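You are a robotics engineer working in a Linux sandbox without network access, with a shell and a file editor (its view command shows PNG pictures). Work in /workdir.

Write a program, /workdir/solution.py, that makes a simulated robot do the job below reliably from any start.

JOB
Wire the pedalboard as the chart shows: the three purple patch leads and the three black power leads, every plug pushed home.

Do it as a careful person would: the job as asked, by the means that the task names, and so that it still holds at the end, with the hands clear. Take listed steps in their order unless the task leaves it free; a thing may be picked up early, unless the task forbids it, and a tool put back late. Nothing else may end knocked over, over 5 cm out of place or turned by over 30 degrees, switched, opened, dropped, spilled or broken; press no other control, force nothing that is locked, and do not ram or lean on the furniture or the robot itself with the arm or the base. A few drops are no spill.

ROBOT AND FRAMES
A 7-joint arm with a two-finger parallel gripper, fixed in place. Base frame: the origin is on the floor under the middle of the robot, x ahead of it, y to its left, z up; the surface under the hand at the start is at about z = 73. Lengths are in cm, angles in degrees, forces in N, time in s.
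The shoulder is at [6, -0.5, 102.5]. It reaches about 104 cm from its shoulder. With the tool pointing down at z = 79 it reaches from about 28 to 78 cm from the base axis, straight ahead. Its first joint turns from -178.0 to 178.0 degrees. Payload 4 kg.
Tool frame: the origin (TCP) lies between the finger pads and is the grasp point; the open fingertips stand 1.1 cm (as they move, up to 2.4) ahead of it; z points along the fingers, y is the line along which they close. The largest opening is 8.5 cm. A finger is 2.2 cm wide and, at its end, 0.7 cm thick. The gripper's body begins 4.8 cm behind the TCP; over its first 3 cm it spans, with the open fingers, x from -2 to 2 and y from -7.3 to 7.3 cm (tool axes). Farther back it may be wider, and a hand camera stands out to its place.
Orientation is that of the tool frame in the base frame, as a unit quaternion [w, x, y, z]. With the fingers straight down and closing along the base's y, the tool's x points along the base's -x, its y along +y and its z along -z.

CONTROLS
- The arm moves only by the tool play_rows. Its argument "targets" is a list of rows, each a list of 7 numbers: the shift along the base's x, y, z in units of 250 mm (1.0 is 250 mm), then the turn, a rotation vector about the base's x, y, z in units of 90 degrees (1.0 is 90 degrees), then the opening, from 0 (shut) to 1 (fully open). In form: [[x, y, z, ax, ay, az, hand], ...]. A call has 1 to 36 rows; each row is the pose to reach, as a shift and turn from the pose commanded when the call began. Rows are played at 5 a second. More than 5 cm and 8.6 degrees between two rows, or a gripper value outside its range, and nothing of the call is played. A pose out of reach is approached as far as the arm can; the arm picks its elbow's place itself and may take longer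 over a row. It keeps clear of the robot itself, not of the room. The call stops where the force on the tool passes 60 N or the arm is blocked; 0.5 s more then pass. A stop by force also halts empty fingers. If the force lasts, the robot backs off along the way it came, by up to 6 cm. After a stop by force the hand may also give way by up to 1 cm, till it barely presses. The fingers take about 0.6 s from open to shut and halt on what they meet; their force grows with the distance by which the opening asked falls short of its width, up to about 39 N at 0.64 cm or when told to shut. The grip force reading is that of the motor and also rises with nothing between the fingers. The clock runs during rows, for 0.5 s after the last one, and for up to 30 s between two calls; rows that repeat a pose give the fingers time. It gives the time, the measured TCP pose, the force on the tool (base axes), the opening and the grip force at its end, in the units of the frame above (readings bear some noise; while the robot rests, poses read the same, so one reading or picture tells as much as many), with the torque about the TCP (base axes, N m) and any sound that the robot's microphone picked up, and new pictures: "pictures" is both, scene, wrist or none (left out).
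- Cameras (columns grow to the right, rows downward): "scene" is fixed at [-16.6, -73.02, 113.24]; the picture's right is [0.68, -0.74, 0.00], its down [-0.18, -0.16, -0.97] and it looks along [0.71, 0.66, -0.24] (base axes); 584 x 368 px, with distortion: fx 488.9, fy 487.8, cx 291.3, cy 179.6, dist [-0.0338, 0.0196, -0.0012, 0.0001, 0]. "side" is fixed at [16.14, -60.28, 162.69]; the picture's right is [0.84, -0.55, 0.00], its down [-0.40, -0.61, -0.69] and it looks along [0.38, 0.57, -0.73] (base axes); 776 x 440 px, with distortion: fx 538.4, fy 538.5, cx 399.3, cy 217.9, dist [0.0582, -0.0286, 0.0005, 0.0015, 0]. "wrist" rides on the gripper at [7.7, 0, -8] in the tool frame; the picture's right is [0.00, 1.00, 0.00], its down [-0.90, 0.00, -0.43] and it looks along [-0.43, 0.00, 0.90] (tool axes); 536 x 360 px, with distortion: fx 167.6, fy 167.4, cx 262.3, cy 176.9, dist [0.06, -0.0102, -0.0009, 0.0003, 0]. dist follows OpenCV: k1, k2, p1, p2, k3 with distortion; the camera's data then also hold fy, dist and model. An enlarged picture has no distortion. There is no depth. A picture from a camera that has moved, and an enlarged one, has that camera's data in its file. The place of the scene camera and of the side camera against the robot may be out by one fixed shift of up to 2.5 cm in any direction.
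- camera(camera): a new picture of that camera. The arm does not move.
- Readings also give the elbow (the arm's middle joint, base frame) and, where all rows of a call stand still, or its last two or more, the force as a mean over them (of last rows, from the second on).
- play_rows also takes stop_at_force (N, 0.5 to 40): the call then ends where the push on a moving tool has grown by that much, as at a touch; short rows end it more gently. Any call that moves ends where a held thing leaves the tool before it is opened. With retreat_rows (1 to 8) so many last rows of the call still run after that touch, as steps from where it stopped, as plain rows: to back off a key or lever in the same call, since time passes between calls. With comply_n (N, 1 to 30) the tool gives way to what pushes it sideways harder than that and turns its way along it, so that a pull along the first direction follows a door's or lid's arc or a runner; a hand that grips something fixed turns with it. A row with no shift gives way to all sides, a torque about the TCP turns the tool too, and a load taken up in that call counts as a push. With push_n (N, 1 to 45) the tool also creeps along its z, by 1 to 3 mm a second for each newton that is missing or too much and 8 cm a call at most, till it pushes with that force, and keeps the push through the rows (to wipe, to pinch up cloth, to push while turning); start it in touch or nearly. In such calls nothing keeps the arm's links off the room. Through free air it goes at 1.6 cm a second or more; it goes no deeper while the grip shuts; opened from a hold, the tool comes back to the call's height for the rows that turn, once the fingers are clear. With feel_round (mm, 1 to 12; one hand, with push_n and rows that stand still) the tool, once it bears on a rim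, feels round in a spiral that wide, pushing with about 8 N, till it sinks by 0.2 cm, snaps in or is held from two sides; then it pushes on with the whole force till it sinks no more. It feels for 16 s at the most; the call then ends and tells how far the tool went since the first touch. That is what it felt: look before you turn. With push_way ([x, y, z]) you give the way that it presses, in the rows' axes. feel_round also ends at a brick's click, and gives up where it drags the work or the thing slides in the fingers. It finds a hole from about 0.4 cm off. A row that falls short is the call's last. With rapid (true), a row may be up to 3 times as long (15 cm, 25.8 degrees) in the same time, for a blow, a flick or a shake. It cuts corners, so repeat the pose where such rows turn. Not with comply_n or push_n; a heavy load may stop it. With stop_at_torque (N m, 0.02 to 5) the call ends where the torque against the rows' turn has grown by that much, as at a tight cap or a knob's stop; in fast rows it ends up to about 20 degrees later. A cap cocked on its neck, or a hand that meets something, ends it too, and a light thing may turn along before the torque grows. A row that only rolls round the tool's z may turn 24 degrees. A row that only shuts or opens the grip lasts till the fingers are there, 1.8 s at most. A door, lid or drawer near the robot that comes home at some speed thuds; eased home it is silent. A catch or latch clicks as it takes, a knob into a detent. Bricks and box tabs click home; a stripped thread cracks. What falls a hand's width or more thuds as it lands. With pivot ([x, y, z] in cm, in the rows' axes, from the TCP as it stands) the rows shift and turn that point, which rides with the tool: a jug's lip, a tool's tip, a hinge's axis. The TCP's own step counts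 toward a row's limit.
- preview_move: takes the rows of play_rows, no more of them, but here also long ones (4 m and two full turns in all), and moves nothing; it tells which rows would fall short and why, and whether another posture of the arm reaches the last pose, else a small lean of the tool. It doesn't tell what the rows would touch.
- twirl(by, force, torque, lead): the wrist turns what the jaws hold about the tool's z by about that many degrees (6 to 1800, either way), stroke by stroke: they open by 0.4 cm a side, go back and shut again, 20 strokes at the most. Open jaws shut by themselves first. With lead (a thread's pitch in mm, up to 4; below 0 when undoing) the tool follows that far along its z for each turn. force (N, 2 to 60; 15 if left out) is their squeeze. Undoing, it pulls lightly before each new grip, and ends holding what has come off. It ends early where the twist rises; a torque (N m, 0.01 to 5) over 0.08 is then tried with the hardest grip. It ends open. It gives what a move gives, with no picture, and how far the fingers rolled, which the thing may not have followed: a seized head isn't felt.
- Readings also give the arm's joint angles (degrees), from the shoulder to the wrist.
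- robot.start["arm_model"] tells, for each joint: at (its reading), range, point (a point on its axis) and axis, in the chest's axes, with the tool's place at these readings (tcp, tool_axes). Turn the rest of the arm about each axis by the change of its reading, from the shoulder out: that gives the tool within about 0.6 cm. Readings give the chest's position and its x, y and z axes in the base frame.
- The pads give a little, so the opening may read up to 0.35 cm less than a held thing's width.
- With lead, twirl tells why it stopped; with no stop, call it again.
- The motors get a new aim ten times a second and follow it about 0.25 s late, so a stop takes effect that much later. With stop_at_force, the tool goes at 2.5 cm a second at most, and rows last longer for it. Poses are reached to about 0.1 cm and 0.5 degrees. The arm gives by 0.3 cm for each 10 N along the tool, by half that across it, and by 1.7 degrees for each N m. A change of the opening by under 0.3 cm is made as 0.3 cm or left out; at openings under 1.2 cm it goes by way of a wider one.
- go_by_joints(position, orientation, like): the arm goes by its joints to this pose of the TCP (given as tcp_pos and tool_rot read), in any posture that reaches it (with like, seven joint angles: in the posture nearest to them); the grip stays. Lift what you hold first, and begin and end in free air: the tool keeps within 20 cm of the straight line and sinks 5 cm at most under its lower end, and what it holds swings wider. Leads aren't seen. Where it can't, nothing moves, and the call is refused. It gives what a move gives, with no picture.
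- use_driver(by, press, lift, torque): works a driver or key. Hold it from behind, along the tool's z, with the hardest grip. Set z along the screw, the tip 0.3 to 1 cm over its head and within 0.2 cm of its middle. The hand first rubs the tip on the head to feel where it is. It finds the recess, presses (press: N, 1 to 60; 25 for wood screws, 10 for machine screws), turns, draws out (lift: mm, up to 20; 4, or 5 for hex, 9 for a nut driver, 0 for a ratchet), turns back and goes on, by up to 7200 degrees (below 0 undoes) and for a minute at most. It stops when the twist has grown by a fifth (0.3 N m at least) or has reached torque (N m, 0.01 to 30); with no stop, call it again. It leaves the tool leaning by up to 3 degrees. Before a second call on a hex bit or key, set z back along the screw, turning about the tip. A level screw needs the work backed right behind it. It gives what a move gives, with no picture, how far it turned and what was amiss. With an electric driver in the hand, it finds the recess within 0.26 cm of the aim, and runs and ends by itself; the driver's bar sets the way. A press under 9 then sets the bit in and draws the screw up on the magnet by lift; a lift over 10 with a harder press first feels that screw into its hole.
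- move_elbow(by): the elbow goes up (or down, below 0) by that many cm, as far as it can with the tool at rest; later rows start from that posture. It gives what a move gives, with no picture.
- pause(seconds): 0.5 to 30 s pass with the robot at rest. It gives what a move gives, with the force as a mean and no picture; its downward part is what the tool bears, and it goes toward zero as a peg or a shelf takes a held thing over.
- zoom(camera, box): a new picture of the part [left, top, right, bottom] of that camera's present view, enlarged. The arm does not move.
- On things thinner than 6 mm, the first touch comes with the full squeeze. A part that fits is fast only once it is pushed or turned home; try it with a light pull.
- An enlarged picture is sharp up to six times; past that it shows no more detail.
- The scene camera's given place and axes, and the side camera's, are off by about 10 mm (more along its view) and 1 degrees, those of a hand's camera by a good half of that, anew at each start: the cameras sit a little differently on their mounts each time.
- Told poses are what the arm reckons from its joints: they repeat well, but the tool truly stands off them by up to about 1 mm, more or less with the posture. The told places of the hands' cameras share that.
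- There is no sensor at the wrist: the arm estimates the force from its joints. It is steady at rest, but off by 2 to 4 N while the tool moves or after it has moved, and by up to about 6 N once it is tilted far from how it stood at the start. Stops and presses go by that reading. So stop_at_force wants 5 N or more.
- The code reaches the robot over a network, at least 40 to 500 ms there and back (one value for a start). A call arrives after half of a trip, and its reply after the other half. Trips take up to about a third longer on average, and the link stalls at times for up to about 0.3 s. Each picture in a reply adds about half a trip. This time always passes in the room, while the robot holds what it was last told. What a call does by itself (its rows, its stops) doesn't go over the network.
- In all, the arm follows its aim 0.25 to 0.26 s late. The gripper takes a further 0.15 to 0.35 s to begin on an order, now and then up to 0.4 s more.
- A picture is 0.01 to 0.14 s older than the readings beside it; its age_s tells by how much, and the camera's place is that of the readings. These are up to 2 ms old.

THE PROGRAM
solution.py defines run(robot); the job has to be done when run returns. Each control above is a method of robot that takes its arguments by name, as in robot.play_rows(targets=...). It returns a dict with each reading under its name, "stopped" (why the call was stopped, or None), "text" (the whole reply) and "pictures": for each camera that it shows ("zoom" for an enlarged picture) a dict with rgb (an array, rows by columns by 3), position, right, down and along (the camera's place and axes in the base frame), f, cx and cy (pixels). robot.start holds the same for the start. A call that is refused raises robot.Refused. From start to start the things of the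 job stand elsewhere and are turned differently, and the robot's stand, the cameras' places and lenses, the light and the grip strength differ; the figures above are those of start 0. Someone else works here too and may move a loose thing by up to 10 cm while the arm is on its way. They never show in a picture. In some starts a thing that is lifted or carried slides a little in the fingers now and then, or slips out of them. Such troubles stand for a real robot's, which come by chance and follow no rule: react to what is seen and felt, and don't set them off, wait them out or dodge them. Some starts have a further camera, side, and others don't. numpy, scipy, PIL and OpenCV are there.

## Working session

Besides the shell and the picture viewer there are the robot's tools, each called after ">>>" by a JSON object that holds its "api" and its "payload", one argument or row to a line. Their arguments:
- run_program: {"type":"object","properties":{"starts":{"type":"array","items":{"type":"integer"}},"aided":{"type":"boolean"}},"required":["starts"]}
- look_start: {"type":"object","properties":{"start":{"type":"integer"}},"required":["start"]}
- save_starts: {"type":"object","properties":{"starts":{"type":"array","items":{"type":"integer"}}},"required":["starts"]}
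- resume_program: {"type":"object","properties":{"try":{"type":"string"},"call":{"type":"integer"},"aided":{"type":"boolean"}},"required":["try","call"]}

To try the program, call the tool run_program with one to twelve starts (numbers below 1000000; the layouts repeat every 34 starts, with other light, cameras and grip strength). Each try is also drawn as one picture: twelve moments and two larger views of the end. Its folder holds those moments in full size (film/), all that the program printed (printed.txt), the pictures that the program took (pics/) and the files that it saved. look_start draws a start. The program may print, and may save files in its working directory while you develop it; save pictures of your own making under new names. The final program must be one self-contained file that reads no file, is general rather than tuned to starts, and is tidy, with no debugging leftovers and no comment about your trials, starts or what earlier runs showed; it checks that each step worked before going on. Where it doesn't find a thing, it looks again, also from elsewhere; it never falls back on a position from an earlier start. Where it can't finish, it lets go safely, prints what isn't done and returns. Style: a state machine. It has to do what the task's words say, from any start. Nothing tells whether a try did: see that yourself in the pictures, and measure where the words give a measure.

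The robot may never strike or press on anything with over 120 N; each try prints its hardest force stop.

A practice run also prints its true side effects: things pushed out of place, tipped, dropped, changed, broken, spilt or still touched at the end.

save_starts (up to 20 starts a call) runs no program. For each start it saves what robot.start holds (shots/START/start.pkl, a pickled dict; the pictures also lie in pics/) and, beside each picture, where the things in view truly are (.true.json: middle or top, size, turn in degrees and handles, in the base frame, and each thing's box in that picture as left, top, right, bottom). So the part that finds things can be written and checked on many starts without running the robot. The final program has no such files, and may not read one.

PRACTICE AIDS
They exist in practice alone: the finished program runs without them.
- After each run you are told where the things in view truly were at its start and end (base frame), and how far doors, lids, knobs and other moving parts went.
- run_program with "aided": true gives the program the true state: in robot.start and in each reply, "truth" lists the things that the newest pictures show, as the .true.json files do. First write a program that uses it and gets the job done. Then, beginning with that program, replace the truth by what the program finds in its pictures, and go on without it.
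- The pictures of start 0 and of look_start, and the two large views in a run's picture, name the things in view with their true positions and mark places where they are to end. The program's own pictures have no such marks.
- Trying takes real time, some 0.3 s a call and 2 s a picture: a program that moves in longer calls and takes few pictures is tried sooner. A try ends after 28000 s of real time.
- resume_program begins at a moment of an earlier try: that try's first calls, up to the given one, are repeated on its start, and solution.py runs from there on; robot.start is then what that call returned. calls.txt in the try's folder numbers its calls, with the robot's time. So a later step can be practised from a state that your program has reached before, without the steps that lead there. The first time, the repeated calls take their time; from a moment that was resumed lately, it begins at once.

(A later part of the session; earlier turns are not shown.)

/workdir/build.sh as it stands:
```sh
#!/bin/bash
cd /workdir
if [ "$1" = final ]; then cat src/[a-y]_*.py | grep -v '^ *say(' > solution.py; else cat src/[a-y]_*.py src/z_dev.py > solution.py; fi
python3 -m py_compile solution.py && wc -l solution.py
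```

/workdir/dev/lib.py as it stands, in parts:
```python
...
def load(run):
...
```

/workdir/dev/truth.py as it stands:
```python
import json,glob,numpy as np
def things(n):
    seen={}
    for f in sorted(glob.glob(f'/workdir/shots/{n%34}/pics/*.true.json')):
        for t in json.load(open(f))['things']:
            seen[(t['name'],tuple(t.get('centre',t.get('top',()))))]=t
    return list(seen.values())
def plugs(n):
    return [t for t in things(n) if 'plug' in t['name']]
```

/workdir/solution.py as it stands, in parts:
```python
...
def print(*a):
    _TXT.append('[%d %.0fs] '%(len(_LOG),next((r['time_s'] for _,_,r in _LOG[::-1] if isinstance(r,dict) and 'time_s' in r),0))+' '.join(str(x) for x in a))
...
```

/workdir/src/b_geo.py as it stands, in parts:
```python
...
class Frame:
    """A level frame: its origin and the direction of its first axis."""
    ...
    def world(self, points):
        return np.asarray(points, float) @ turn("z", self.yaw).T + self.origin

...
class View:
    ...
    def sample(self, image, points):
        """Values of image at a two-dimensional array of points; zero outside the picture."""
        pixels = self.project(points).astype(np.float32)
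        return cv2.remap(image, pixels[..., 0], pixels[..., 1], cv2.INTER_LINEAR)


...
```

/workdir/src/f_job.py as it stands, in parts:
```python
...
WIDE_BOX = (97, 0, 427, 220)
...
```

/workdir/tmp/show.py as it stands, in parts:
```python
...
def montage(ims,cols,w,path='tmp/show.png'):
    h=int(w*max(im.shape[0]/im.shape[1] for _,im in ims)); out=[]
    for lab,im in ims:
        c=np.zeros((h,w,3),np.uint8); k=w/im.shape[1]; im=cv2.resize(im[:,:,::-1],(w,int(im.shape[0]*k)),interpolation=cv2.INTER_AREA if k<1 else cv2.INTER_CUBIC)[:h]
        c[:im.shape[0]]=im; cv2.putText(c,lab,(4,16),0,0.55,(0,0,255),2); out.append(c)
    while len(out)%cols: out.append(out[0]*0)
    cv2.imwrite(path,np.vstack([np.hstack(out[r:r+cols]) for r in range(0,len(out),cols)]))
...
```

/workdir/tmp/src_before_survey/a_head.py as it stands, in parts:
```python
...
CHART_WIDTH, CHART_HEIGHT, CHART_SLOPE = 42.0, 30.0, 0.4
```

>>> {"api": "run_program", "payload": {
  "starts": [55,57,58,59,60,61,62,63,64,65,66,67]
}}

```text
start 55: the program ran to its end; ended at 836 s after 426 calls; force stops 0; side effects: none; picture: runs/024_start55/film.png
truly, at the start (base frame, cm): purple patch lead middle [31.5, 80.6, 73.3]; purple jack plug middle [42.2, 78.2, 73.6], turned -114.0 degrees; purple jack plug middle [40.6, 74.3, 73.6], turned -114.0 degrees; purple patch lead middle [24.9, 56.3, 74.5]; purple jack plug middle [30.8, 65.6, 74.8], turned -43.0 degrees; purple jack plug middle [33.8, 62.7, 74.8], turned -43.0 degrees; purple patch lead middle [28.5, 39.1, 74.5]; purple jack plug middle [37.9, 33.2, 74.8], turned -133.0 degrees; purple jack plug middle [35.0, 30.1, 74.8], turned -133.0 degrees; black power lead middle [56.3, 12.9, 74.5]; black power plug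 middle [46.7, 19.1, 74.8], turned 47.0 degrees; black power plug middle [49.6, 22.1, 74.8], turned 47.0 degrees; black power lead middle [93.2, 26.5, 73.3]; black power plug middle [82.5, 30.5, 73.6], turned 59.0 degrees; black power plug middle [84.7, 34.1, 73.6], turned 59.0 degrees; black power lead middle [73.5, 11.6, 74.5]
truly, at the end (base frame, cm): purple patch lead middle [30.1, 41.6, 76.5]; purple jack plug middle [35.6, 50.9, 78.5], turned -43.0 degrees; purple jack plug middle [39.1, 47.5, 78.5], turned -43.0 degrees; purple patch lead middle [53.8, 19.1, 76.8]; purple jack plug middle [59.5, 28.3, 78.5], turned -44.0 degrees; purple jack plug middle [62.7, 25.2, 78.5], turned -43.0 degrees; purple patch lead middle [42.7, 30.9, 76.4]; purple jack plug middle [43.7, 43.2, 78.5], turned -43.0 degrees; purple jack plug middle [54.9, 32.5, 78.5], turned -44.0 degrees; black power lead middle [44.3, 27.1, 76.3]; black power plug middle [46.6, 39.5, 78.5], turned -43.0 degrees; black power plug middle [56.7, 29.9, 78.5], turned -44.0 degrees; black power lead middle [38.8, 32.4, 76.9]; black power plug middle [40.9, 44.8, 78.5], turned -44.0 degrees; black power plug middle [51.1, 35.2, 78.5], turned 137.0 degrees; black power lead middle [50.1, 23.0, 76.7]
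[427 836s] All six leads are plugged in.

start 57: the program ran to its end; ended at 752 s after 412 calls; force stops 0; side effects: none; picture: runs/024_start57/film.png
truly, at the start (base frame, cm): purple patch lead middle [31.5, 79.4, 73.3]; purple jack plug middle [41.3, 74.2, 73.6], turned -129.0 degrees; purple jack plug middle [38.6, 70.9, 73.6], turned -129.0 degrees; purple patch lead middle [14.5, 59.4, 74.5]; purple jack plug middle [20.6, 68.5, 74.8], turned -45.0 degrees; purple jack plug middle [23.6, 65.5, 74.8], turned -45.0 degrees; purple patch lead middle [17.6, 42.0, 74.5]; purple jack plug middle [26.7, 35.9, 74.8], turned -135.0 degrees; purple jack plug middle [23.8, 32.9, 74.8], turned -135.0 degrees; black power lead middle [44.6, 15.1, 74.5]; black power plug middle [35.2, 21.5, 74.8], turned 45.0 degrees; black power plug middle [38.1, 24.5, 74.8], turned 45.0 degrees; black power lead middle [84.7, 26.0, 73.3]; black power plug middle [74.1, 30.1, 73.6], turned 58.0 degrees; black power plug middle [76.3, 33.7, 73.6], turned 58.0 degrees; black power lead middle [61.7, 13.3, 74.5]
truly, at the end (base frame, cm): purple patch lead middle [19.3, 44.6, 76.5]; purple jack plug middle [25.0, 53.6, 78.5], turned -45.0 degrees; purple jack plug middle [28.4, 50.1, 78.5], turned -45.0 degrees; purple patch lead middle [42.1, 21.4, 76.8]; purple jack plug middle [48.1, 30.3, 78.5], turned -45.0 degrees; purple jack plug middle [51.2, 27.2, 78.5], turned -45.0 degrees; purple patch lead middle [31.5, 33.4, 76.4]; purple jack plug middle [32.7, 45.7, 78.5], turned -45.0 degrees; purple jack plug middle [43.7, 34.7, 78.5], turned -45.0 degrees; black power lead middle [33.0, 29.7, 76.3]; black power plug middle [35.6, 41.9, 78.5],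 turned -45.0 degrees; black power plug middle [45.5, 32.0, 78.5], turned -46.0 degrees; black power lead middle [27.5, 35.7, 77.1]; black power plug middle [30.1, 47.5, 78.5], turned -45.0 degrees; black power plug middle [40.0, 37.6, 78.5], turned 134.0 degrees; black power lead middle [38.6, 25.5, 76.6]
[413 752s] All six leads are plugged in.

start 58: the program ran to its end; ended at 673 s after 392 calls; force stops 0; side effects: none; picture: runs/024_start58/film.png
truly, at the start (base frame, cm): purple patch lead middle [66.5, 39.3, 73.3]; purple jack plug middle [72.2, 29.9, 73.6], turned -160.0 degrees; purple jack plug middle [68.2, 28.4, 73.6], turned -160.0 degrees; purple patch lead middle [44.4, 29.3, 74.5]; purple jack plug middle [55.2, 31.4, 74.8], turned -90.0 degrees; purple jack plug middle [55.2, 27.2, 74.8], turned -90.0 degrees; purple patch lead middle [34.3, 14.9, 74.5]; purple jack plug middle [36.4, 4.1, 74.8], turned 180.0 degrees; purple jack plug middle [32.2, 4.1, 74.8], turned 180.0 degrees; black power lead middle [34.3, -23.3, 74.5]; black power plug middle [32.2, -12.0, 74.8], turned 0.0 degrees; black power plug middle [36.4, -12.0, 74.8], turned 0.0 degrees; black power lead middle [65.6, -41.5, 73.3]; black power plug middle [66.9, -30.1, 73.6], turned -17.0 degrees; black power plug middle [70.9, -31.4, 73.6], turned -17.0 degrees; black power lead middle [45.0, -36.7, 74.5]
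truly, at the end (base frame, cm): purple patch lead middle [37.3, 15.1, 76.5]; purple jack plug middle [47.7, 17.9, 78.5], turned -90.0 degrees; purple jack plug middle [47.7, 12.9, 78.5], turned -90.0 degrees; purple patch lead middle [37.1, -17.0, 76.8]; purple jack plug middle [47.7, -15.1, 78.5], turned -90.0 degrees; purple jack plug middle [47.6, -19.5, 78.5], turned -90.0 degrees; purple patch lead middle [38.1, -1.0, 76.4]; purple jack plug middle [47.7, 6.7, 78.5], turned -90.0 degrees; purple jack plug middle [47.6, -8.8, 78.5], turned -91.0 degrees; black power lead middle [36.5, -4.7, 76.3]; black power plug middle [47.0, 2.0, 78.5], turned -90.0 degrees; black power plug middle [46.9, -11.9, 78.5], turned -91.0 degrees; black power lead middle [36.5, 2.5, 76.5]; black power plug middle [47.0, 9.8, 78.5], turned -91.0 degrees; black power plug middle [47.0, -4.2, 78.5], turned -90.0 degrees; black power lead middle [37.4, -11.8, 76.6]
[393 673s] All six leads are plugged in.

start 59: the program ran to its end; ended at 698 s after 410 calls; force stops 0; side effects: none; picture: runs/024_start59/film.png
truly, at the start (base frame, cm): purple patch lead middle [33.2, 78.7, 73.3]; purple jack plug middle [43.9, 76.1, 73.6], turned -115.0 degrees; purple jack plug middle [42.1, 72.3, 73.6], turned -115.0 degrees; purple patch lead middle [17.6, 57.6, 74.5]; purple jack plug middle [23.8, 66.7, 74.8], turned -46.0 degrees; purple jack plug middle [26.7, 63.7, 74.8], turned -45.0 degrees; purple patch lead middle [20.5, 40.3, 74.5]; purple jack plug middle [29.6, 34.1, 74.8], turned -136.0 degrees; purple jack plug middle [26.6, 31.1, 74.8], turned -135.0 degrees; black power lead middle [47.3, 13.1, 74.5]; black power plug middle [37.9, 19.6, 74.8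], turned 44.0 degrees; black power plug middle [40.9, 22.6, 74.8], turned 45.0 degrees; black power lead middle [91.5, 28.4, 73.3]; black power plug middle [80.1, 28.6, 73.6], turned 78.0 degrees; black power plug middle [81.0, 32.7, 73.6], turned 78.0 degrees; black power lead middle [64.4, 11.1, 74.5]
truly, at the end (base frame, cm): purple patch lead middle [25.0, 47.3, 77.0]; purple jack plug middle [28.0, 51.9, 78.5], turned 135.0 degrees; purple jack plug middle [31.5, 48.4, 78.5], turned -46.0 degrees; purple patch lead middle [45.0, 19.5, 76.8]; purple jack plug middle [51.1, 28.4, 78.5], turned -46.0 degrees; purple jack plug middle [54.1, 25.2, 78.5], turned -46.0 degrees; purple patch lead middle [34.4, 31.6, 76.4]; purple jack plug middle [35.8, 43.9, 78.5], turned -45.0 degrees; purple jack plug middle [46.6, 32.7, 78.5], turned -46.0 degrees; black power lead middle [35.9, 27.8, 76.3]; black power plug middle [38.6, 40.1, 78.5], turned -45.0 degrees; black power plug middle [48.4, 30.1, 78.5], turned -46.0 degrees; black power lead middle [30.4, 33.9, 77.0]; black power plug middle [33.1, 45.6, 78.5], turned -47.0 degrees; black power plug middle [42.9, 35.6, 78.4], turned 133.0 degrees; black power lead middle [41.4, 23.5, 76.6]
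[411 698s] All six leads are plugged in.

start 60: the program ran to its end; ended at 664 s after 390 calls; force stops 0; side effects: none; picture: runs/024_start60/film.png
truly, at the start (base frame, cm): purple patch lead middle [66.3, 29.0, 73.3]; purple jack plug middle [68.6, 18.2, 73.6], turned -179.0 degrees; purple jack plug middle [64.4, 18.2, 73.6], turned -179.0 degrees; purple patch lead middle [43.0, 13.5, 74.5]; purple jack plug middle [53.8, 15.7, 74.8], turned -90.0 degrees; purple jack plug middle [53.8, 11.4, 74.8], turned -90.0 degrees; purple patch lead middle [33.0, -0.9, 74.5]; purple jack plug middle [35.1, -11.7, 74.8], turned 180.0 degrees; purple jack plug middle [30.9, -11.7, 74.8], turned -180.0 degrees; black power lead middle [33.0, -39.1, 74.5]; black power plug middle [30.9, -27.9, 74.8], turned 0.0 degrees; black power plug middle [35.1, -27.9, 74.8], turned 0.0 degrees; black power lead middle [63.4, -49.1, 73.3]; black power plug middle [64.1, -37.6, 73.6], turned -17.0 degrees; black power plug middle [68.1, -38.8, 73.6], turned -17.0 degrees; black power lead middle [43.8, -52.5, 74.5]
truly, at the end (base frame, cm): purple patch lead middle [36.0, -0.7, 76.5]; purple jack plug middle [46.3, 2.0, 78.5], turned -90.0 degrees; purple jack plug middle [46.4, -2.8, 78.5], turned -90.0 degrees; purple patch lead middle [35.8, -32.8, 76.8]; purple jack plug middle [46.3, -30.8, 78.5], turned -90.0 degrees; purple jack plug middle [46.2, -35.2, 78.5], turned -90.0 degrees; purple patch lead middle [36.7, -16.8, 76.4]; purple jack plug middle [46.4, -9.1, 78.5], turned -90.0 degrees; purple jack plug middle [46.3, -24.6, 78.5], turned -90.0 degrees; black power lead middle [35.1, -20.6, 76.3]; black power plug middle [45.7,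 -13.8, 78.5], turned -90.0 degrees; black power plug middle [45.6, -27.7, 78.5], turned -91.0 degrees; black power lead middle [35.2, -13.9, 76.7]; black power plug middle [45.7, -6.0, 78.5], turned -88.0 degrees; black power plug middle [45.6, -19.9, 78.5], turned 89.0 degrees; black power lead middle [36.1, -27.5, 76.6]
[391 664s] All six leads are plugged in.

start 61: the program ran to its end; ended at 801 s after 407 calls; force stops 0; side effects: none; picture: runs/024_start61/film.png
truly, at the start (base frame, cm): purple patch lead middle [27.8, 80.0, 73.3]; purple jack plug middle [36.4, 73.1, 73.6], turned -139.0 degrees; purple jack plug middle [33.2, 70.4, 73.6], turned -139.0 degrees; purple patch lead middle [9.5, 58.3, 74.5]; purple jack plug middle [15.6, 67.5, 74.8], turned -45.0 degrees; purple jack plug middle [18.6, 64.6, 74.8], turned -45.0 degrees; purple patch lead middle [12.8, 41.0, 74.5]; purple jack plug middle [21.9, 35.0, 74.8], turned -135.0 degrees; purple jack plug middle [19.0, 32.0, 74.8], turned -135.0 degrees; black power lead middle [39.9, 14.3, 74.5]; black power plug middle [30.5, 20.6, 74.8], turned 45.0 degrees; black power plug middle [33.4, 23.6, 74.8], turned 45.0 degrees; black power lead middle [81.5, 26.5, 73.3]; black power plug middle [71.3, 31.6, 73.6], turned 53.0 degrees; black power plug middle [73.8, 34.9, 73.6], turned 53.0 degrees; black power lead middle [57.1, 12.5, 74.5]
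truly, at the end (base frame, cm): purple patch lead middle [14.5, 43.4, 76.5]; purple jack plug middle [20.0, 52.6, 78.5], turned -44.0 degrees; purple jack plug middle [23.5, 49.2, 78.5], turned -45.0 degrees; purple patch lead middle [37.5, 20.6, 76.7]; purple jack plug middle [43.4, 29.5, 78.5], turned -45.0 degrees; purple jack plug middle [46.6, 26.4, 78.5], turned -45.0 degrees; purple patch lead middle [26.7, 32.4, 76.4]; purple jack plug middle [27.9, 44.8, 78.5], turned -45.0 degrees; purple jack plug middle [39.0, 33.8, 78.5], turned -45.0 degrees; black power lead middle [28.3, 28.8, 76.4]; black power plug middle [30.8, 41.1, 78.5], turned -44.0 degrees; black power plug middle [40.8, 31.2, 78.5], turned -45.0 degrees; black power lead middle [23.0, 34.3, 77.1]; black power plug middle [25.3, 46.6, 78.5], turned 136.0 degrees; black power plug middle [35.2, 36.7, 78.5], turned 135.0 degrees; black power lead middle [33.8, 24.6, 76.6]
[408 801s] All six leads are plugged in.

start 62: the program ran to its end; ended at 738 s after 371 calls; force stops 0; side effects: none; picture: runs/024_start62/film.png
truly, at the start (base frame, cm): purple patch lead middle [73.3, 38.8, 73.3]; purple jack plug middle [73.3, 27.8, 73.6], turned 169.0 degrees; purple jack plug middle [69.2, 28.6, 73.6], turned 169.0 degrees; purple patch lead middle [43.6, 26.0, 74.5]; purple jack plug middle [54.4, 28.0, 74.8], turned -91.0 degrees; purple jack plug middle [54.4, 23.8, 74.8], turned -90.0 degrees; purple patch lead middle [33.4, 11.6, 74.5]; purple jack plug middle [35.5, 0.8, 74.8], turned 179.0 degrees; purple jack plug middle [31.3, 0.8, 74.8], turned 180.0 degrees; black power lead middle [33.1, -26.5, 74.5]; black power plug middle [31.1, -15.3, 74.8],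 turned -1.0 degrees; black power plug middle [35.3, -15.4, 74.8], turned 0.0 degrees; black power lead middle [66.9, -40.8, 73.3]; black power plug middle [63.7, -29.8, 73.6], turned 6.0 degrees; black power plug middle [67.9, -29.4, 73.6], turned 6.0 degrees; black power lead middle [43.8, -40.0, 74.5]
truly, at the end (base frame, cm): purple patch lead middle [36.5, 11.4, 76.5]; purple jack plug middle [46.9, 14.5, 78.5], turned -91.0 degrees; purple jack plug middle [46.8, 9.6, 78.5], turned -91.0 degrees; purple patch lead middle [36.0, -20.3, 76.8]; purple jack plug middle [46.6, -18.4, 78.5], turned -91.0 degrees; purple jack plug middle [46.5, -22.8, 78.5], turned -91.0 degrees; purple patch lead middle [37.0, -4.4, 76.4]; purple jack plug middle [46.7, 3.4, 78.5], turned -90.0 degrees; purple jack plug middle [46.6, -12.2, 78.5], turned -91.0 degrees; black power lead middle [35.5, -8.1, 76.2]; black power plug middle [46.0, -1.3, 78.5], turned -90.0 degrees; black power plug middle [45.9, -15.3, 78.5], turned -91.0 degrees; black power lead middle [35.4, -0.4, 76.6]; black power plug middle [46.1, 6.5, 78.5], turned -90.0 degrees; black power plug middle [45.9, -7.5, 78.5], turned -91.0 degrees; black power lead middle [36.4, -15.0, 76.6]
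[372 738s] All six leads are plugged in.

start 63: the program ran to its end; ended at 747 s after 432 calls; force stops 0; side effects: none; picture: runs/024_start63/film.png
truly, at the start (base frame, cm): purple patch lead middle [83.3, 42.7, 73.3]; purple jack plug middle [83.3, 31.6, 73.6], turned 169.0 degrees; purple jack plug middle [79.2, 32.5, 73.6], turned 169.0 degrees; purple patch lead middle [57.3, 42.4, 74.5]; purple jack plug middle [68.1, 44.6, 74.8], turned -90.0 degrees; purple jack plug middle [68.1, 40.4, 74.8], turned -90.0 degrees; purple patch lead middle [47.4, 27.9, 74.5]; purple jack plug middle [49.6, 17.1, 74.8], turned -180.0 degrees; purple jack plug middle [45.4, 17.0, 74.8], turned -180.0 degrees; black power lead middle [47.7, -10.3, 74.5]; black power plug middle [45.5, 0.9, 74.8], turned 0.0 degrees; black power plug middle [49.7, 0.9, 74.8], turned 0.0 degrees; black power lead middle [82.2, -36.2, 73.3]; black power plug middle [79.7, -25.1, 73.6], turned 2.0 degrees; black power plug middle [83.9, -24.9, 73.6], turned 2.0 degrees; black power lead middle [58.6, -23.6, 74.5]
truly, at the end (base frame, cm): purple patch lead middle [50.4, 28.0, 76.6]; purple jack plug middle [60.8, 31.0, 78.5], turned -90.0 degrees; purple jack plug middle [60.7, 26.1, 78.5], turned -90.0 degrees; purple patch lead middle [50.5, -4.1, 76.8]; purple jack plug middle [60.9, -1.9, 78.5], turned -90.0 degrees; purple jack plug middle [61.0, -6.3, 78.5], turned -90.0 degrees; purple patch lead middle [51.3, 11.9, 76.4]; purple jack plug middle [60.8, 19.8, 78.5], turned -90.0 degrees; purple jack plug middle [61.0, 4.3, 78.5], turned -90.0 degrees; black power lead middle [49.7, 8.2, 76.3]; black power plug middle [60.2, 15.1, 78.5], turned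 -89.0 degrees; black power plug middle [60.3, 1.2, 78.5], turned -90.0 degrees; black power lead middle [50.3, 16.1, 77.1]; black power plug middle [60.1, 22.9, 78.5], turned 93.0 degrees; black power plug middle [60.2, 9.0, 78.4], turned 89.0 degrees; black power lead middle [50.7, 1.3, 76.6]
[433 747s] All six leads are plugged in.

start 64: the program ran to its end; ended at 752 s after 371 calls; force stops 0; side effects: none; picture: runs/024_start64/film.png
truly, at the start (base frame, cm): purple patch lead middle [64.8, 46.1, 73.3]; purple jack plug middle [69.4, 36.1, 73.6], turned -166.0 degrees; purple jack plug middle [65.3, 35.1, 73.6], turned -166.0 degrees; purple patch lead middle [42.8, 35.1, 74.5]; purple jack plug middle [53.6, 37.3, 74.8], turned -89.0 degrees; purple jack plug middle [53.6, 33.1, 74.8], turned -89.0 degrees; purple patch lead middle [32.9, 20.5, 74.5]; purple jack plug middle [35.2, 9.7, 74.8], turned -179.0 degrees; purple jack plug middle [31.0, 9.7, 74.8], turned -179.0 degrees; black power lead middle [33.4, -17.7, 74.5]; black power plug middle [31.2, -6.5, 74.8], turned 1.0 degrees; black power plug middle [35.4, -6.4, 74.8], turned 1.0 degrees; black power lead middle [67.1, -32.9, 73.3]; black power plug middle [72.8, -23.1, 73.6], turned -20.0 degrees; black power lead middle [44.4, -30.9, 74.5]; black power plug middle [55.6, -28.7, 74.8], turned -89.0 degrees
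truly, at the end (base frame, cm): purple patch lead middle [35.9, 20.7, 76.5]; purple jack plug middle [46.2, 23.6, 78.5], turned -89.0 degrees; purple jack plug middle [46.4, 18.7, 78.5], turned -89.0 degrees; purple patch lead middle [36.2, -11.4, 76.7]; purple jack plug middle [46.6, -9.3, 78.5], turned -89.0 degrees; purple jack plug middle [46.7, -13.7, 78.5], turned -89.0 degrees; purple patch lead middle [36.9, 4.6, 76.4]; purple jack plug middle [46.4, 12.5, 78.5], turned -89.0 degrees; purple jack plug middle [46.6, -3.1, 78.5], turned -90.0 degrees; black power lead middle [35.4, 0.9, 76.2]; black power plug middle [45.8, 7.8, 78.5], turned -89.0 degrees; black power plug middle [45.9, -6.2, 78.5], turned -90.0 degrees; black power lead middle [35.2, 8.5, 76.5]; black power plug middle [45.7, 15.6, 78.5], turned -90.0 degrees; black power plug middle [45.8, 1.6, 78.5], turned -90.0 degrees; black power lead middle [36.4, -6.1, 76.5]
[372 752s] All six leads are plugged in.

start 65: the program ran to its end; ended at 714 s after 413 calls; force stops 0; side effects: none; picture: runs/024_start65/film.png
truly, at the start (base frame, cm): purple patch lead middle [28.6, 80.0, 73.3]; purple jack plug middle [38.7, 75.6, 73.6], turned -125.0 degrees; purple jack plug middle [36.3, 72.1, 73.6], turned -125.0 degrees; purple patch lead middle [10.1, 58.4, 74.5]; purple jack plug middle [16.3, 67.5, 74.8], turned -45.0 degrees; purple jack plug middle [19.2, 64.6, 74.8], turned -45.0 degrees; purple patch lead middle [13.3, 41.1, 74.5]; purple jack plug middle [22.4, 35.0, 74.8], turned -135.0 degrees; purple jack plug middle [19.4, 32.0, 74.8], turned -135.0 degrees; black power lead middle [40.3, 14.1, 74.5]; black power plug middle [30.8, 20.6, 74.8],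 turned 45.0 degrees; black power plug middle [33.8, 23.5, 74.8], turned 45.0 degrees; black power lead middle [84.4, 25.2, 73.3]; black power plug middle [72.9, 25.4, 73.6], turned 78.0 degrees; black power plug middle [73.8, 29.5, 73.6], turned 78.0 degrees; black power lead middle [57.4, 12.3, 74.5]
truly, at the end (base frame, cm): purple patch lead middle [14.4, 44.2, 76.6]; purple jack plug middle [20.6, 52.7, 78.5], turned -45.0 degrees; purple jack plug middle [24.0, 49.1, 78.5], turned -45.0 degrees; purple patch lead middle [37.9, 20.5, 76.7]; purple jack plug middle [43.8, 29.4, 78.5], turned -45.0 degrees; purple jack plug middle [47.0, 26.3, 78.5], turned -45.0 degrees; purple patch lead middle [27.2, 32.5, 76.4]; purple jack plug middle [28.4, 44.7, 78.5], turned -45.0 degrees; purple jack plug middle [39.5, 33.8, 78.5], turned -45.0 degrees; black power lead middle [28.6, 28.7, 76.4]; black power plug middle [31.3, 41.0, 78.5], turned -45.0 degrees; black power plug middle [41.2, 31.1, 78.5], turned -45.0 degrees; black power lead middle [23.4, 34.0, 76.8]; black power plug middle [25.8, 46.5, 78.5], turned -49.0 degrees; black power plug middle [35.7, 36.6, 78.5], turned 135.0 degrees; black power lead middle [34.4, 24.5, 76.6]
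[414 714s] All six leads are plugged in.

start 66: the program ran to its end; ended at 824 s after 415 calls; force stops 0; side effects: none; picture: runs/024_start66/film.png
truly, at the start (base frame, cm): purple patch lead middle [77.6, 33.2, 73.3]; purple jack plug middle [73.1, 23.2, 73.6], turned 145.0 degrees; purple jack plug middle [69.6, 25.6, 73.6], turned 145.0 degrees; purple patch lead middle [43.1, 26.5, 74.5]; purple jack plug middle [53.9, 28.5, 74.8], turned -91.0 degrees; purple jack plug middle [53.9, 24.3, 74.8], turned -91.0 degrees; purple patch lead middle [32.9, 12.2, 74.5]; purple jack plug middle [34.9, 1.4, 74.8], turned 179.0 degrees; purple jack plug middle [30.7, 1.4, 74.8], turned 179.0 degrees; black power lead middle [32.5, -25.9, 74.5]; black power plug middle [30.5, -14.7, 74.8], turned -1.0 degrees; black power plug middle [34.7, -14.8, 74.8], turned -1.0 degrees; black power lead middle [69.3, -46.0, 73.3]; black power plug middle [65.7, -35.1, 73.6], turned 8.0 degrees; black power plug middle [69.9, -34.6, 73.6], turned 8.0 degrees; black power lead middle [43.1, -39.5, 74.5]
truly, at the end (base frame, cm): purple patch lead middle [35.9, 12.5, 76.4]; purple jack plug middle [46.4, 15.0, 78.5], turned -91.0 degrees; purple jack plug middle [46.2, 10.1, 78.5], turned -91.0 degrees; purple patch lead middle [35.4, -19.7, 76.7]; purple jack plug middle [45.9, -17.9, 78.5], turned -91.0 degrees; purple jack plug middle [45.9, -22.3, 78.5], turned -91.0 degrees; purple patch lead middle [36.5, -3.8, 76.4]; purple jack plug middle [46.2, 3.9, 78.5], turned -91.0 degrees; purple jack plug middle [45.9, -11.7, 78.5], turned -91.0 degrees; black power lead middle [34.8, -7.3, 76.3]; black power plug middle [45.4, -0.8, 78.5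], turned -91.0 degrees; black power plug middle [45.2, -14.8, 78.5], turned -92.0 degrees; black power lead middle [35.0, -0.7, 76.9]; black power plug middle [45.5, 7.0, 78.5], turned 88.0 degrees; black power plug middle [45.3, -7.0, 78.5], turned 89.0 degrees; black power lead middle [35.7, -14.5, 76.6]
[416 824s] All six leads are plugged in.

start 67: the program ran to its end; ended at 713 s after 387 calls; force stops 0; side effects: none; picture: runs/024_start67/film.png
truly, at the start (base frame, cm): purple patch lead middle [65.5, 55.1, 73.3]; purple jack plug middle [69.7, 44.9, 73.6], turned -169.0 degrees; purple jack plug middle [65.6, 44.1, 73.6], turned -169.0 degrees; purple patch lead middle [42.8, 49.9, 74.5]; purple jack plug middle [53.6, 52.0, 74.8], turned -90.0 degrees; purple jack plug middle [53.6, 47.8, 74.8], turned -90.0 degrees; purple patch lead middle [32.8, 35.4, 74.5]; purple jack plug middle [34.9, 24.6, 74.8], turned 180.0 degrees; purple jack plug middle [30.7, 24.6, 74.8], turned -180.0 degrees; black power lead middle [32.9, -2.7, 74.5]; black power plug middle [30.7, 8.5, 74.8], turned 0.0 degrees; black power plug middle [34.9, 8.5, 74.8], turned 0.0 degrees; black power lead middle [72.8, -22.6, 73.3]; black power plug middle [64.2, -15.1, 73.6], turned 38.0 degrees; black power plug middle [67.6, -12.5, 73.6], turned 38.0 degrees; black power lead middle [43.7, -16.1, 74.5]
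truly, at the end (base frame, cm): purple patch lead middle [35.7, 35.7, 76.5]; purple jack plug middle [46.2, 38.4, 78.5], turned -90.0 degrees; purple jack plug middle [46.1, 33.5, 78.5], turned -90.0 degrees; purple patch lead middle [35.6, 3.3, 76.7]; purple jack plug middle [46.1, 5.5, 78.5], turned -90.0 degrees; purple jack plug middle [46.1, 1.1, 78.5], turned -90.0 degrees; purple patch lead middle [36.6, 19.5, 76.4]; purple jack plug middle [46.2, 27.3, 78.5], turned -90.0 degrees; purple jack plug middle [46.1, 11.7, 78.5], turned -90.0 degrees; black power lead middle [35.0, 15.9, 76.2]; black power plug middle [45.5, 22.6, 78.5], turned -90.0 degrees; black power plug middle [45.5, 8.6, 78.5], turned -91.0 degrees; black power lead middle [34.9, 23.4, 76.6]; black power plug middle [45.5, 30.4, 78.5], turned -90.0 degrees; black power plug middle [45.5, 16.4, 78.5], turned -90.0 degrees; black power lead middle [36.0, 8.8, 76.5]
[388 713s] All six leads are plugged in.
```

```bash
cd /workdir && python3 tmp/odd.py 024 | sed 's/c[0-9]* in hand[^|]*| *//g; s/c[0-9]* !![^|]*| *//g' | cut -c1-600; cat > tmp/charts.py <<'E'
import sys; sys.path.insert(0,'dev')
from lib import *
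ims=[]
for s in range(34,68):
    d=sorted(glob.glob('runs/02[234]_start%d'%s))[-1]; run=os.path.basename(d)
    L,S,P,row=load(run)
    ch=Frame(*S['chart'])
    first=max(p['i'] for p in P if p['box']==[112,130,412,330] and p['i']<60)
    p=[p for p in P if p['i']>first and p['box']==list(WIDE_BOX)][0]
    hs=np.arange(32,-1,-0.1); bs=np.arange(22,-22,-0.1)
    pts=np.stack([np.broadcast_to(CHART_SLOPE*hs[:,None],(len(hs),len(bs))),np.broadcast_to(bs[None],(len(hs),len(bs))),np.broadcast_to(hs[:,None],(len(hs),len(bs)))],-1)
    im=p['view'].sample(p['view'].rgb,ch.world(pts))
    ims.append((str(s),im[110:]))
montage(ims,5,390)
E
python3 tmp/charts.py
```

```text
== 024_start55 c157 grasp False [ 0. 10. 0.] short -0.07 width 1.12 | c160 put down [ -5. -29. 1.] 0 back 11 | c285 grasp False [ 35. -32. 0.] short 0.06 width 1.12 | c288 put down [ -4. -36. 1.] 62 back 11 | c307 gripped 0.61 d-0.54 y0.07 (0.7 0.6) 1.12 | c359 grasp False [48. 32. 0.] short 0.01 width 1.32 | c362 put down [ 2. 37. 1.] -22 back 11
== 024_start57 c66 stop 2.06 15 | c267 grasp False [ -0. -18. -7.] short 0.01 width 1.17 | c270 put down [ -0. -32. 1.] 73 back 11 | c289 gripped 0.36 d-0.35 y-0.03 (0.7 0.7) 1.12 | c344 grasp False [-20. -18. 7.] short -0.01 width 1.33 | c347 put down [-0. 30. 1.] -74 back 11
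== 024_start58 c42 chart [18. 2. -1.] plugs b8,-38 b8,-33 b19,-30 b23,-31 b14,-24 b-15,-12 b-11,-12 p-16,7 p-11,7 p6,32 p6,28 p20,31 p24,33 | c270 grasp False [ 0. 0. -7.] short 0.01 width 1.12 | c273 put down [ 9. -32. 1.] 72 back 11 | c326 in hand -0.01 d0.14 y-0.01 (1.0 1.1) 1.12
== 024_start59 c270 grasp False [ 0. -25. 0.] short 0.01 width 1.12 | c273 put down [ 0. -33. 1.] 78 back 11 | c292 gripped 0.40 d-0.38 y0.02 (0.7 0.6) 1.12 | c344 grasp False [48. 25. 0.] short 0.07 width 1.27 | c347 put down [ 2. 37. 1.] -22 back 11
== 024_start60 c154 POWER 12V plug [ 7.7 -33.6 0.6] -1 free 0.25 -5 score 0.67 0.72 | c266 grasp False [ 0. 0. -7.] short -0.06 width 1.16 | c269 put down [ 6. -32. 1.] 57 back 6 | c311 BOOST 18V plug [-10.4 11.6 0.6] 77 free 0.06 -6 score 0.68 0.74 | c323 in hand 0.21 d0.15 y-0.09 (0.8 1.0) 1.12
== 024_start61 c264 grasp False [-48. 32. 0.] short -0.02 width 1.11 | c267 put down [ 9. -41. 1.] 50 back 11 | c339 grasp False [ 0. -10. 7.] short -0.02 width 1.32 | c342 put down [ 9. 29. 1.] -64 back 11
== 024_start62 
== 024_start63 c66 stop 2.06 15 | c210 grasp False [ 0. 10. 0.] short -0.01 width 1.27 | c213 put down [-4. 24. 1.] 0 back 11 | c232 gripped 0.05 d-0.00 y-0.08 (0.6 1.2) 1.27 TILT -4.4 | c288 grasp False [ 20. -25. -7.] short -0.02 width 1.16 | c291 put down [ -0. -36. 1.] 82 back 11 | c310 gripped 0.51 d-0.05 y0.14 (1.0 0.6) 1.12 | c364 grasp False [ 0. -25. 7.] short -0.03 width 1.32 | c367 put down [-1. 29. 1.] -70 back 11
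== 024_start64 c304 in hand -0.12 d0.14 y0.06 (0.9 1.2) 1.12
== 024_start65 c250 stop 1.97 15 | c272 grasp False [ 0. -10. 0.] short 0.02 width 1.12 | c275 put down [ 9. -41. 1.] 33 back 11 | c346 grasp False [48. 25. 0.] short -0.00 width 1.27 | c349 put down [-1. 27. 1.] -32 back 11
== 024_start66 c269 grasp False [-0. 0. -7.] short -0.01 width 1.16 | c272 put down [ 9. -41. 1.] 38 back 11 | c346 grasp False [-180. 0. 0.] short -0.05 width 1.28 | c349 put down [ 9. 35. 1.] -64 back 11 | c379 stop 2.04 15 | c405 stop 2.07 15
== 024_start67 c320 grasp False [0. 0. 7.] short 0.01 width 1.33 | c323 put down [ 7. 29. 1.] -64 back 0Traceback (most recent call last):
  File "/workdir/tmp/charts.py", line 5, in <module>
    d=sorted(glob.glob('runs/02[234]_start%d'%s))[-1]; run=os.path.basename(d)
      ~~~~~~~~~~~~~~~~~~~~~~~~~~~~~~~~~~~~~~~~~~~^^^^
IndexError: list index out of range
```

View /workdir/tmp/show.png

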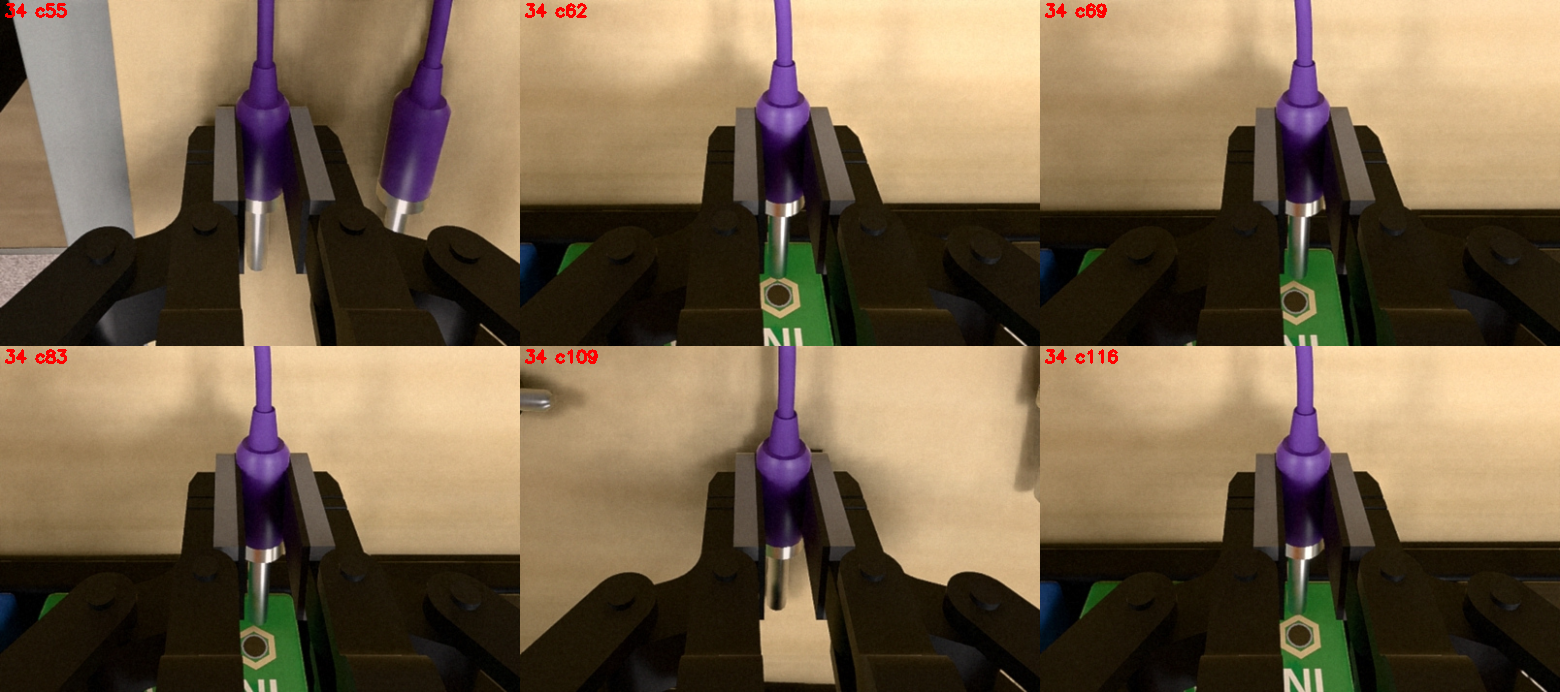

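```bash
cd /workdir && sed -i "s/d=sorted(glob.glob('runs\/02\[234\]_start%d'%s))\[-1\]/d=sorted(glob.glob('runs\/02[234]_start%d'%s) or glob.glob('runs\/016_start%d'%(s-34)))[-1]/" tmp/charts.py && python3 tmp/charts.py && echo done
```

```text
done
```

View /workdir/tmp/show.png

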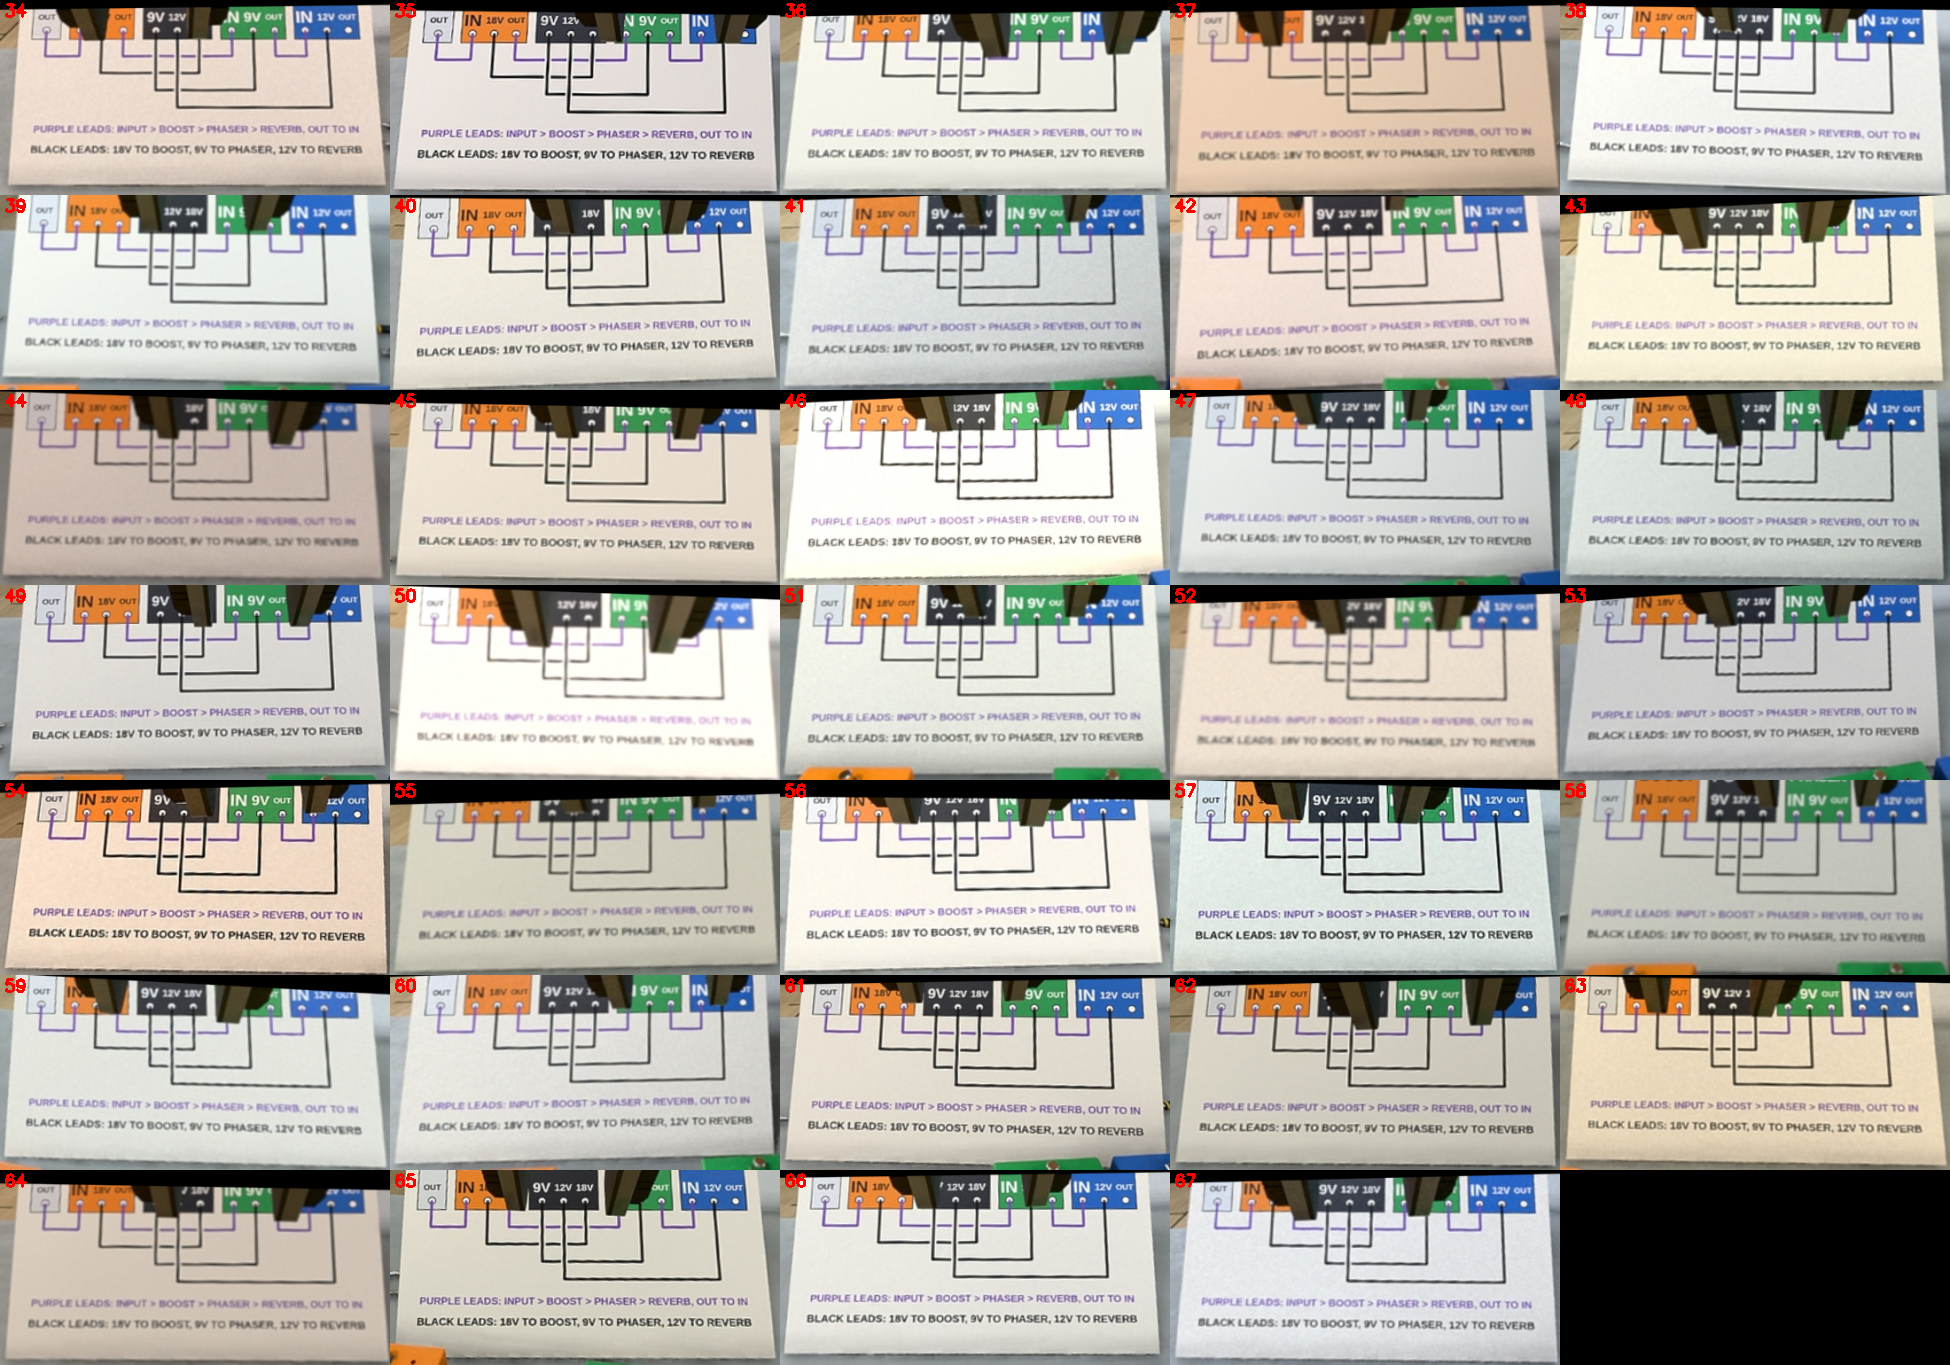

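```bash
cd /workdir && ./build.sh final && (python3 -m pyflakes solution.py 2>&1 || true) | head; awk 'length>120 {print FILENAME": "FNR": "length}' solution.py | wc -l; awk 'length>120 {print FNR": "$0}' solution.py; python3 - <<'E'
import ast,re,collections
src=open('/workdir/solution.py').read(); t=ast.parse(src)
names=collections.Counter(re.findall(r'[A-Za-z_]\w*',src))
print('once:',[n.id for n in ast.walk(t) if isinstance(n,ast.Name) and isinstance(n.ctx,ast.Store) and names[n.id]==1],
 [n.name for n in ast.walk(t) if isinstance(n,(ast.FunctionDef,ast.ClassDef)) and names[n.name]==1])
for f in ast.walk(t):
    if isinstance(f,ast.FunctionDef):
        st={n.id for n in ast.walk(f) if isinstance(n,ast.Name) and isinstance(n.ctx,ast.Store)}|{a.arg for a in f.args.args}
        ld={n.id for n in ast.walk(f) if isinstance(n,ast.Name) and isinstance(n.ctx,ast.Load)}
        u=st-ld-{'_','self'}
        if u: print(f.name,u)
attrs=collections.Counter(n.attr for n in ast.walk(t) if isinstance(n,ast.Attribute) and isinstance(n.ctx,ast.Load))
print('attr never read',{n.attr for n in ast.walk(t) if isinstance(n,ast.Attribute) and isinstance(n.ctx,ast.Store) and not attrs[n.attr]})
print([m.start() for m in re.finditer(r'\n\n\n\n',src)])
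E
```

```text
1562 solution.py
python3.13: No module named pyflakes
8
335:         bright, dim = (view.sample(white, row.world(placed(points, poses, -BOARD_THICKNESS))) for points in (inside, outside))
410:             "yellow": ramp(yellow / total, 0.095, 0.18) * ramp(yellow / (cv2.dilate(yellow, square(0.5)) + 1), 0.25, 0.65),
412:     return {name: cv2.GaussianBlur(image.astype(np.float32), (0, 0), max(0.6, blur * scale)) for name, image in maps.items()}
575:         change = spread @ effects.T @ np.linalg.solve(effects @ spread @ effects.T + 0.04 ** 2 * np.eye(len(seen)), seen)
591:     return np.array([(x, side * (opening / 2 + y), -FINGERTIP) for x in (-1.1, 1.1) for y in (0, 0.7) for side in (-1, 1)])
883:         corner = plug.at(kind.grip + shift) + heading(yaw) * (kind.radius * (1 + math.sin(slant)) + 0.4) / math.cos(slant)
902:     footprint = np.array([(0, 1.2, 0), (0, -1.2, 0), *((x, 0, 0) for x in kind.grip - np.linspace(0, kind.length + 1, 6))])
1459:             notch = min((other for other in range(3, -4, -1) if other not in depths), key=lambda other: abs(other - best))
once: [] []
attr never read set()
[]
```

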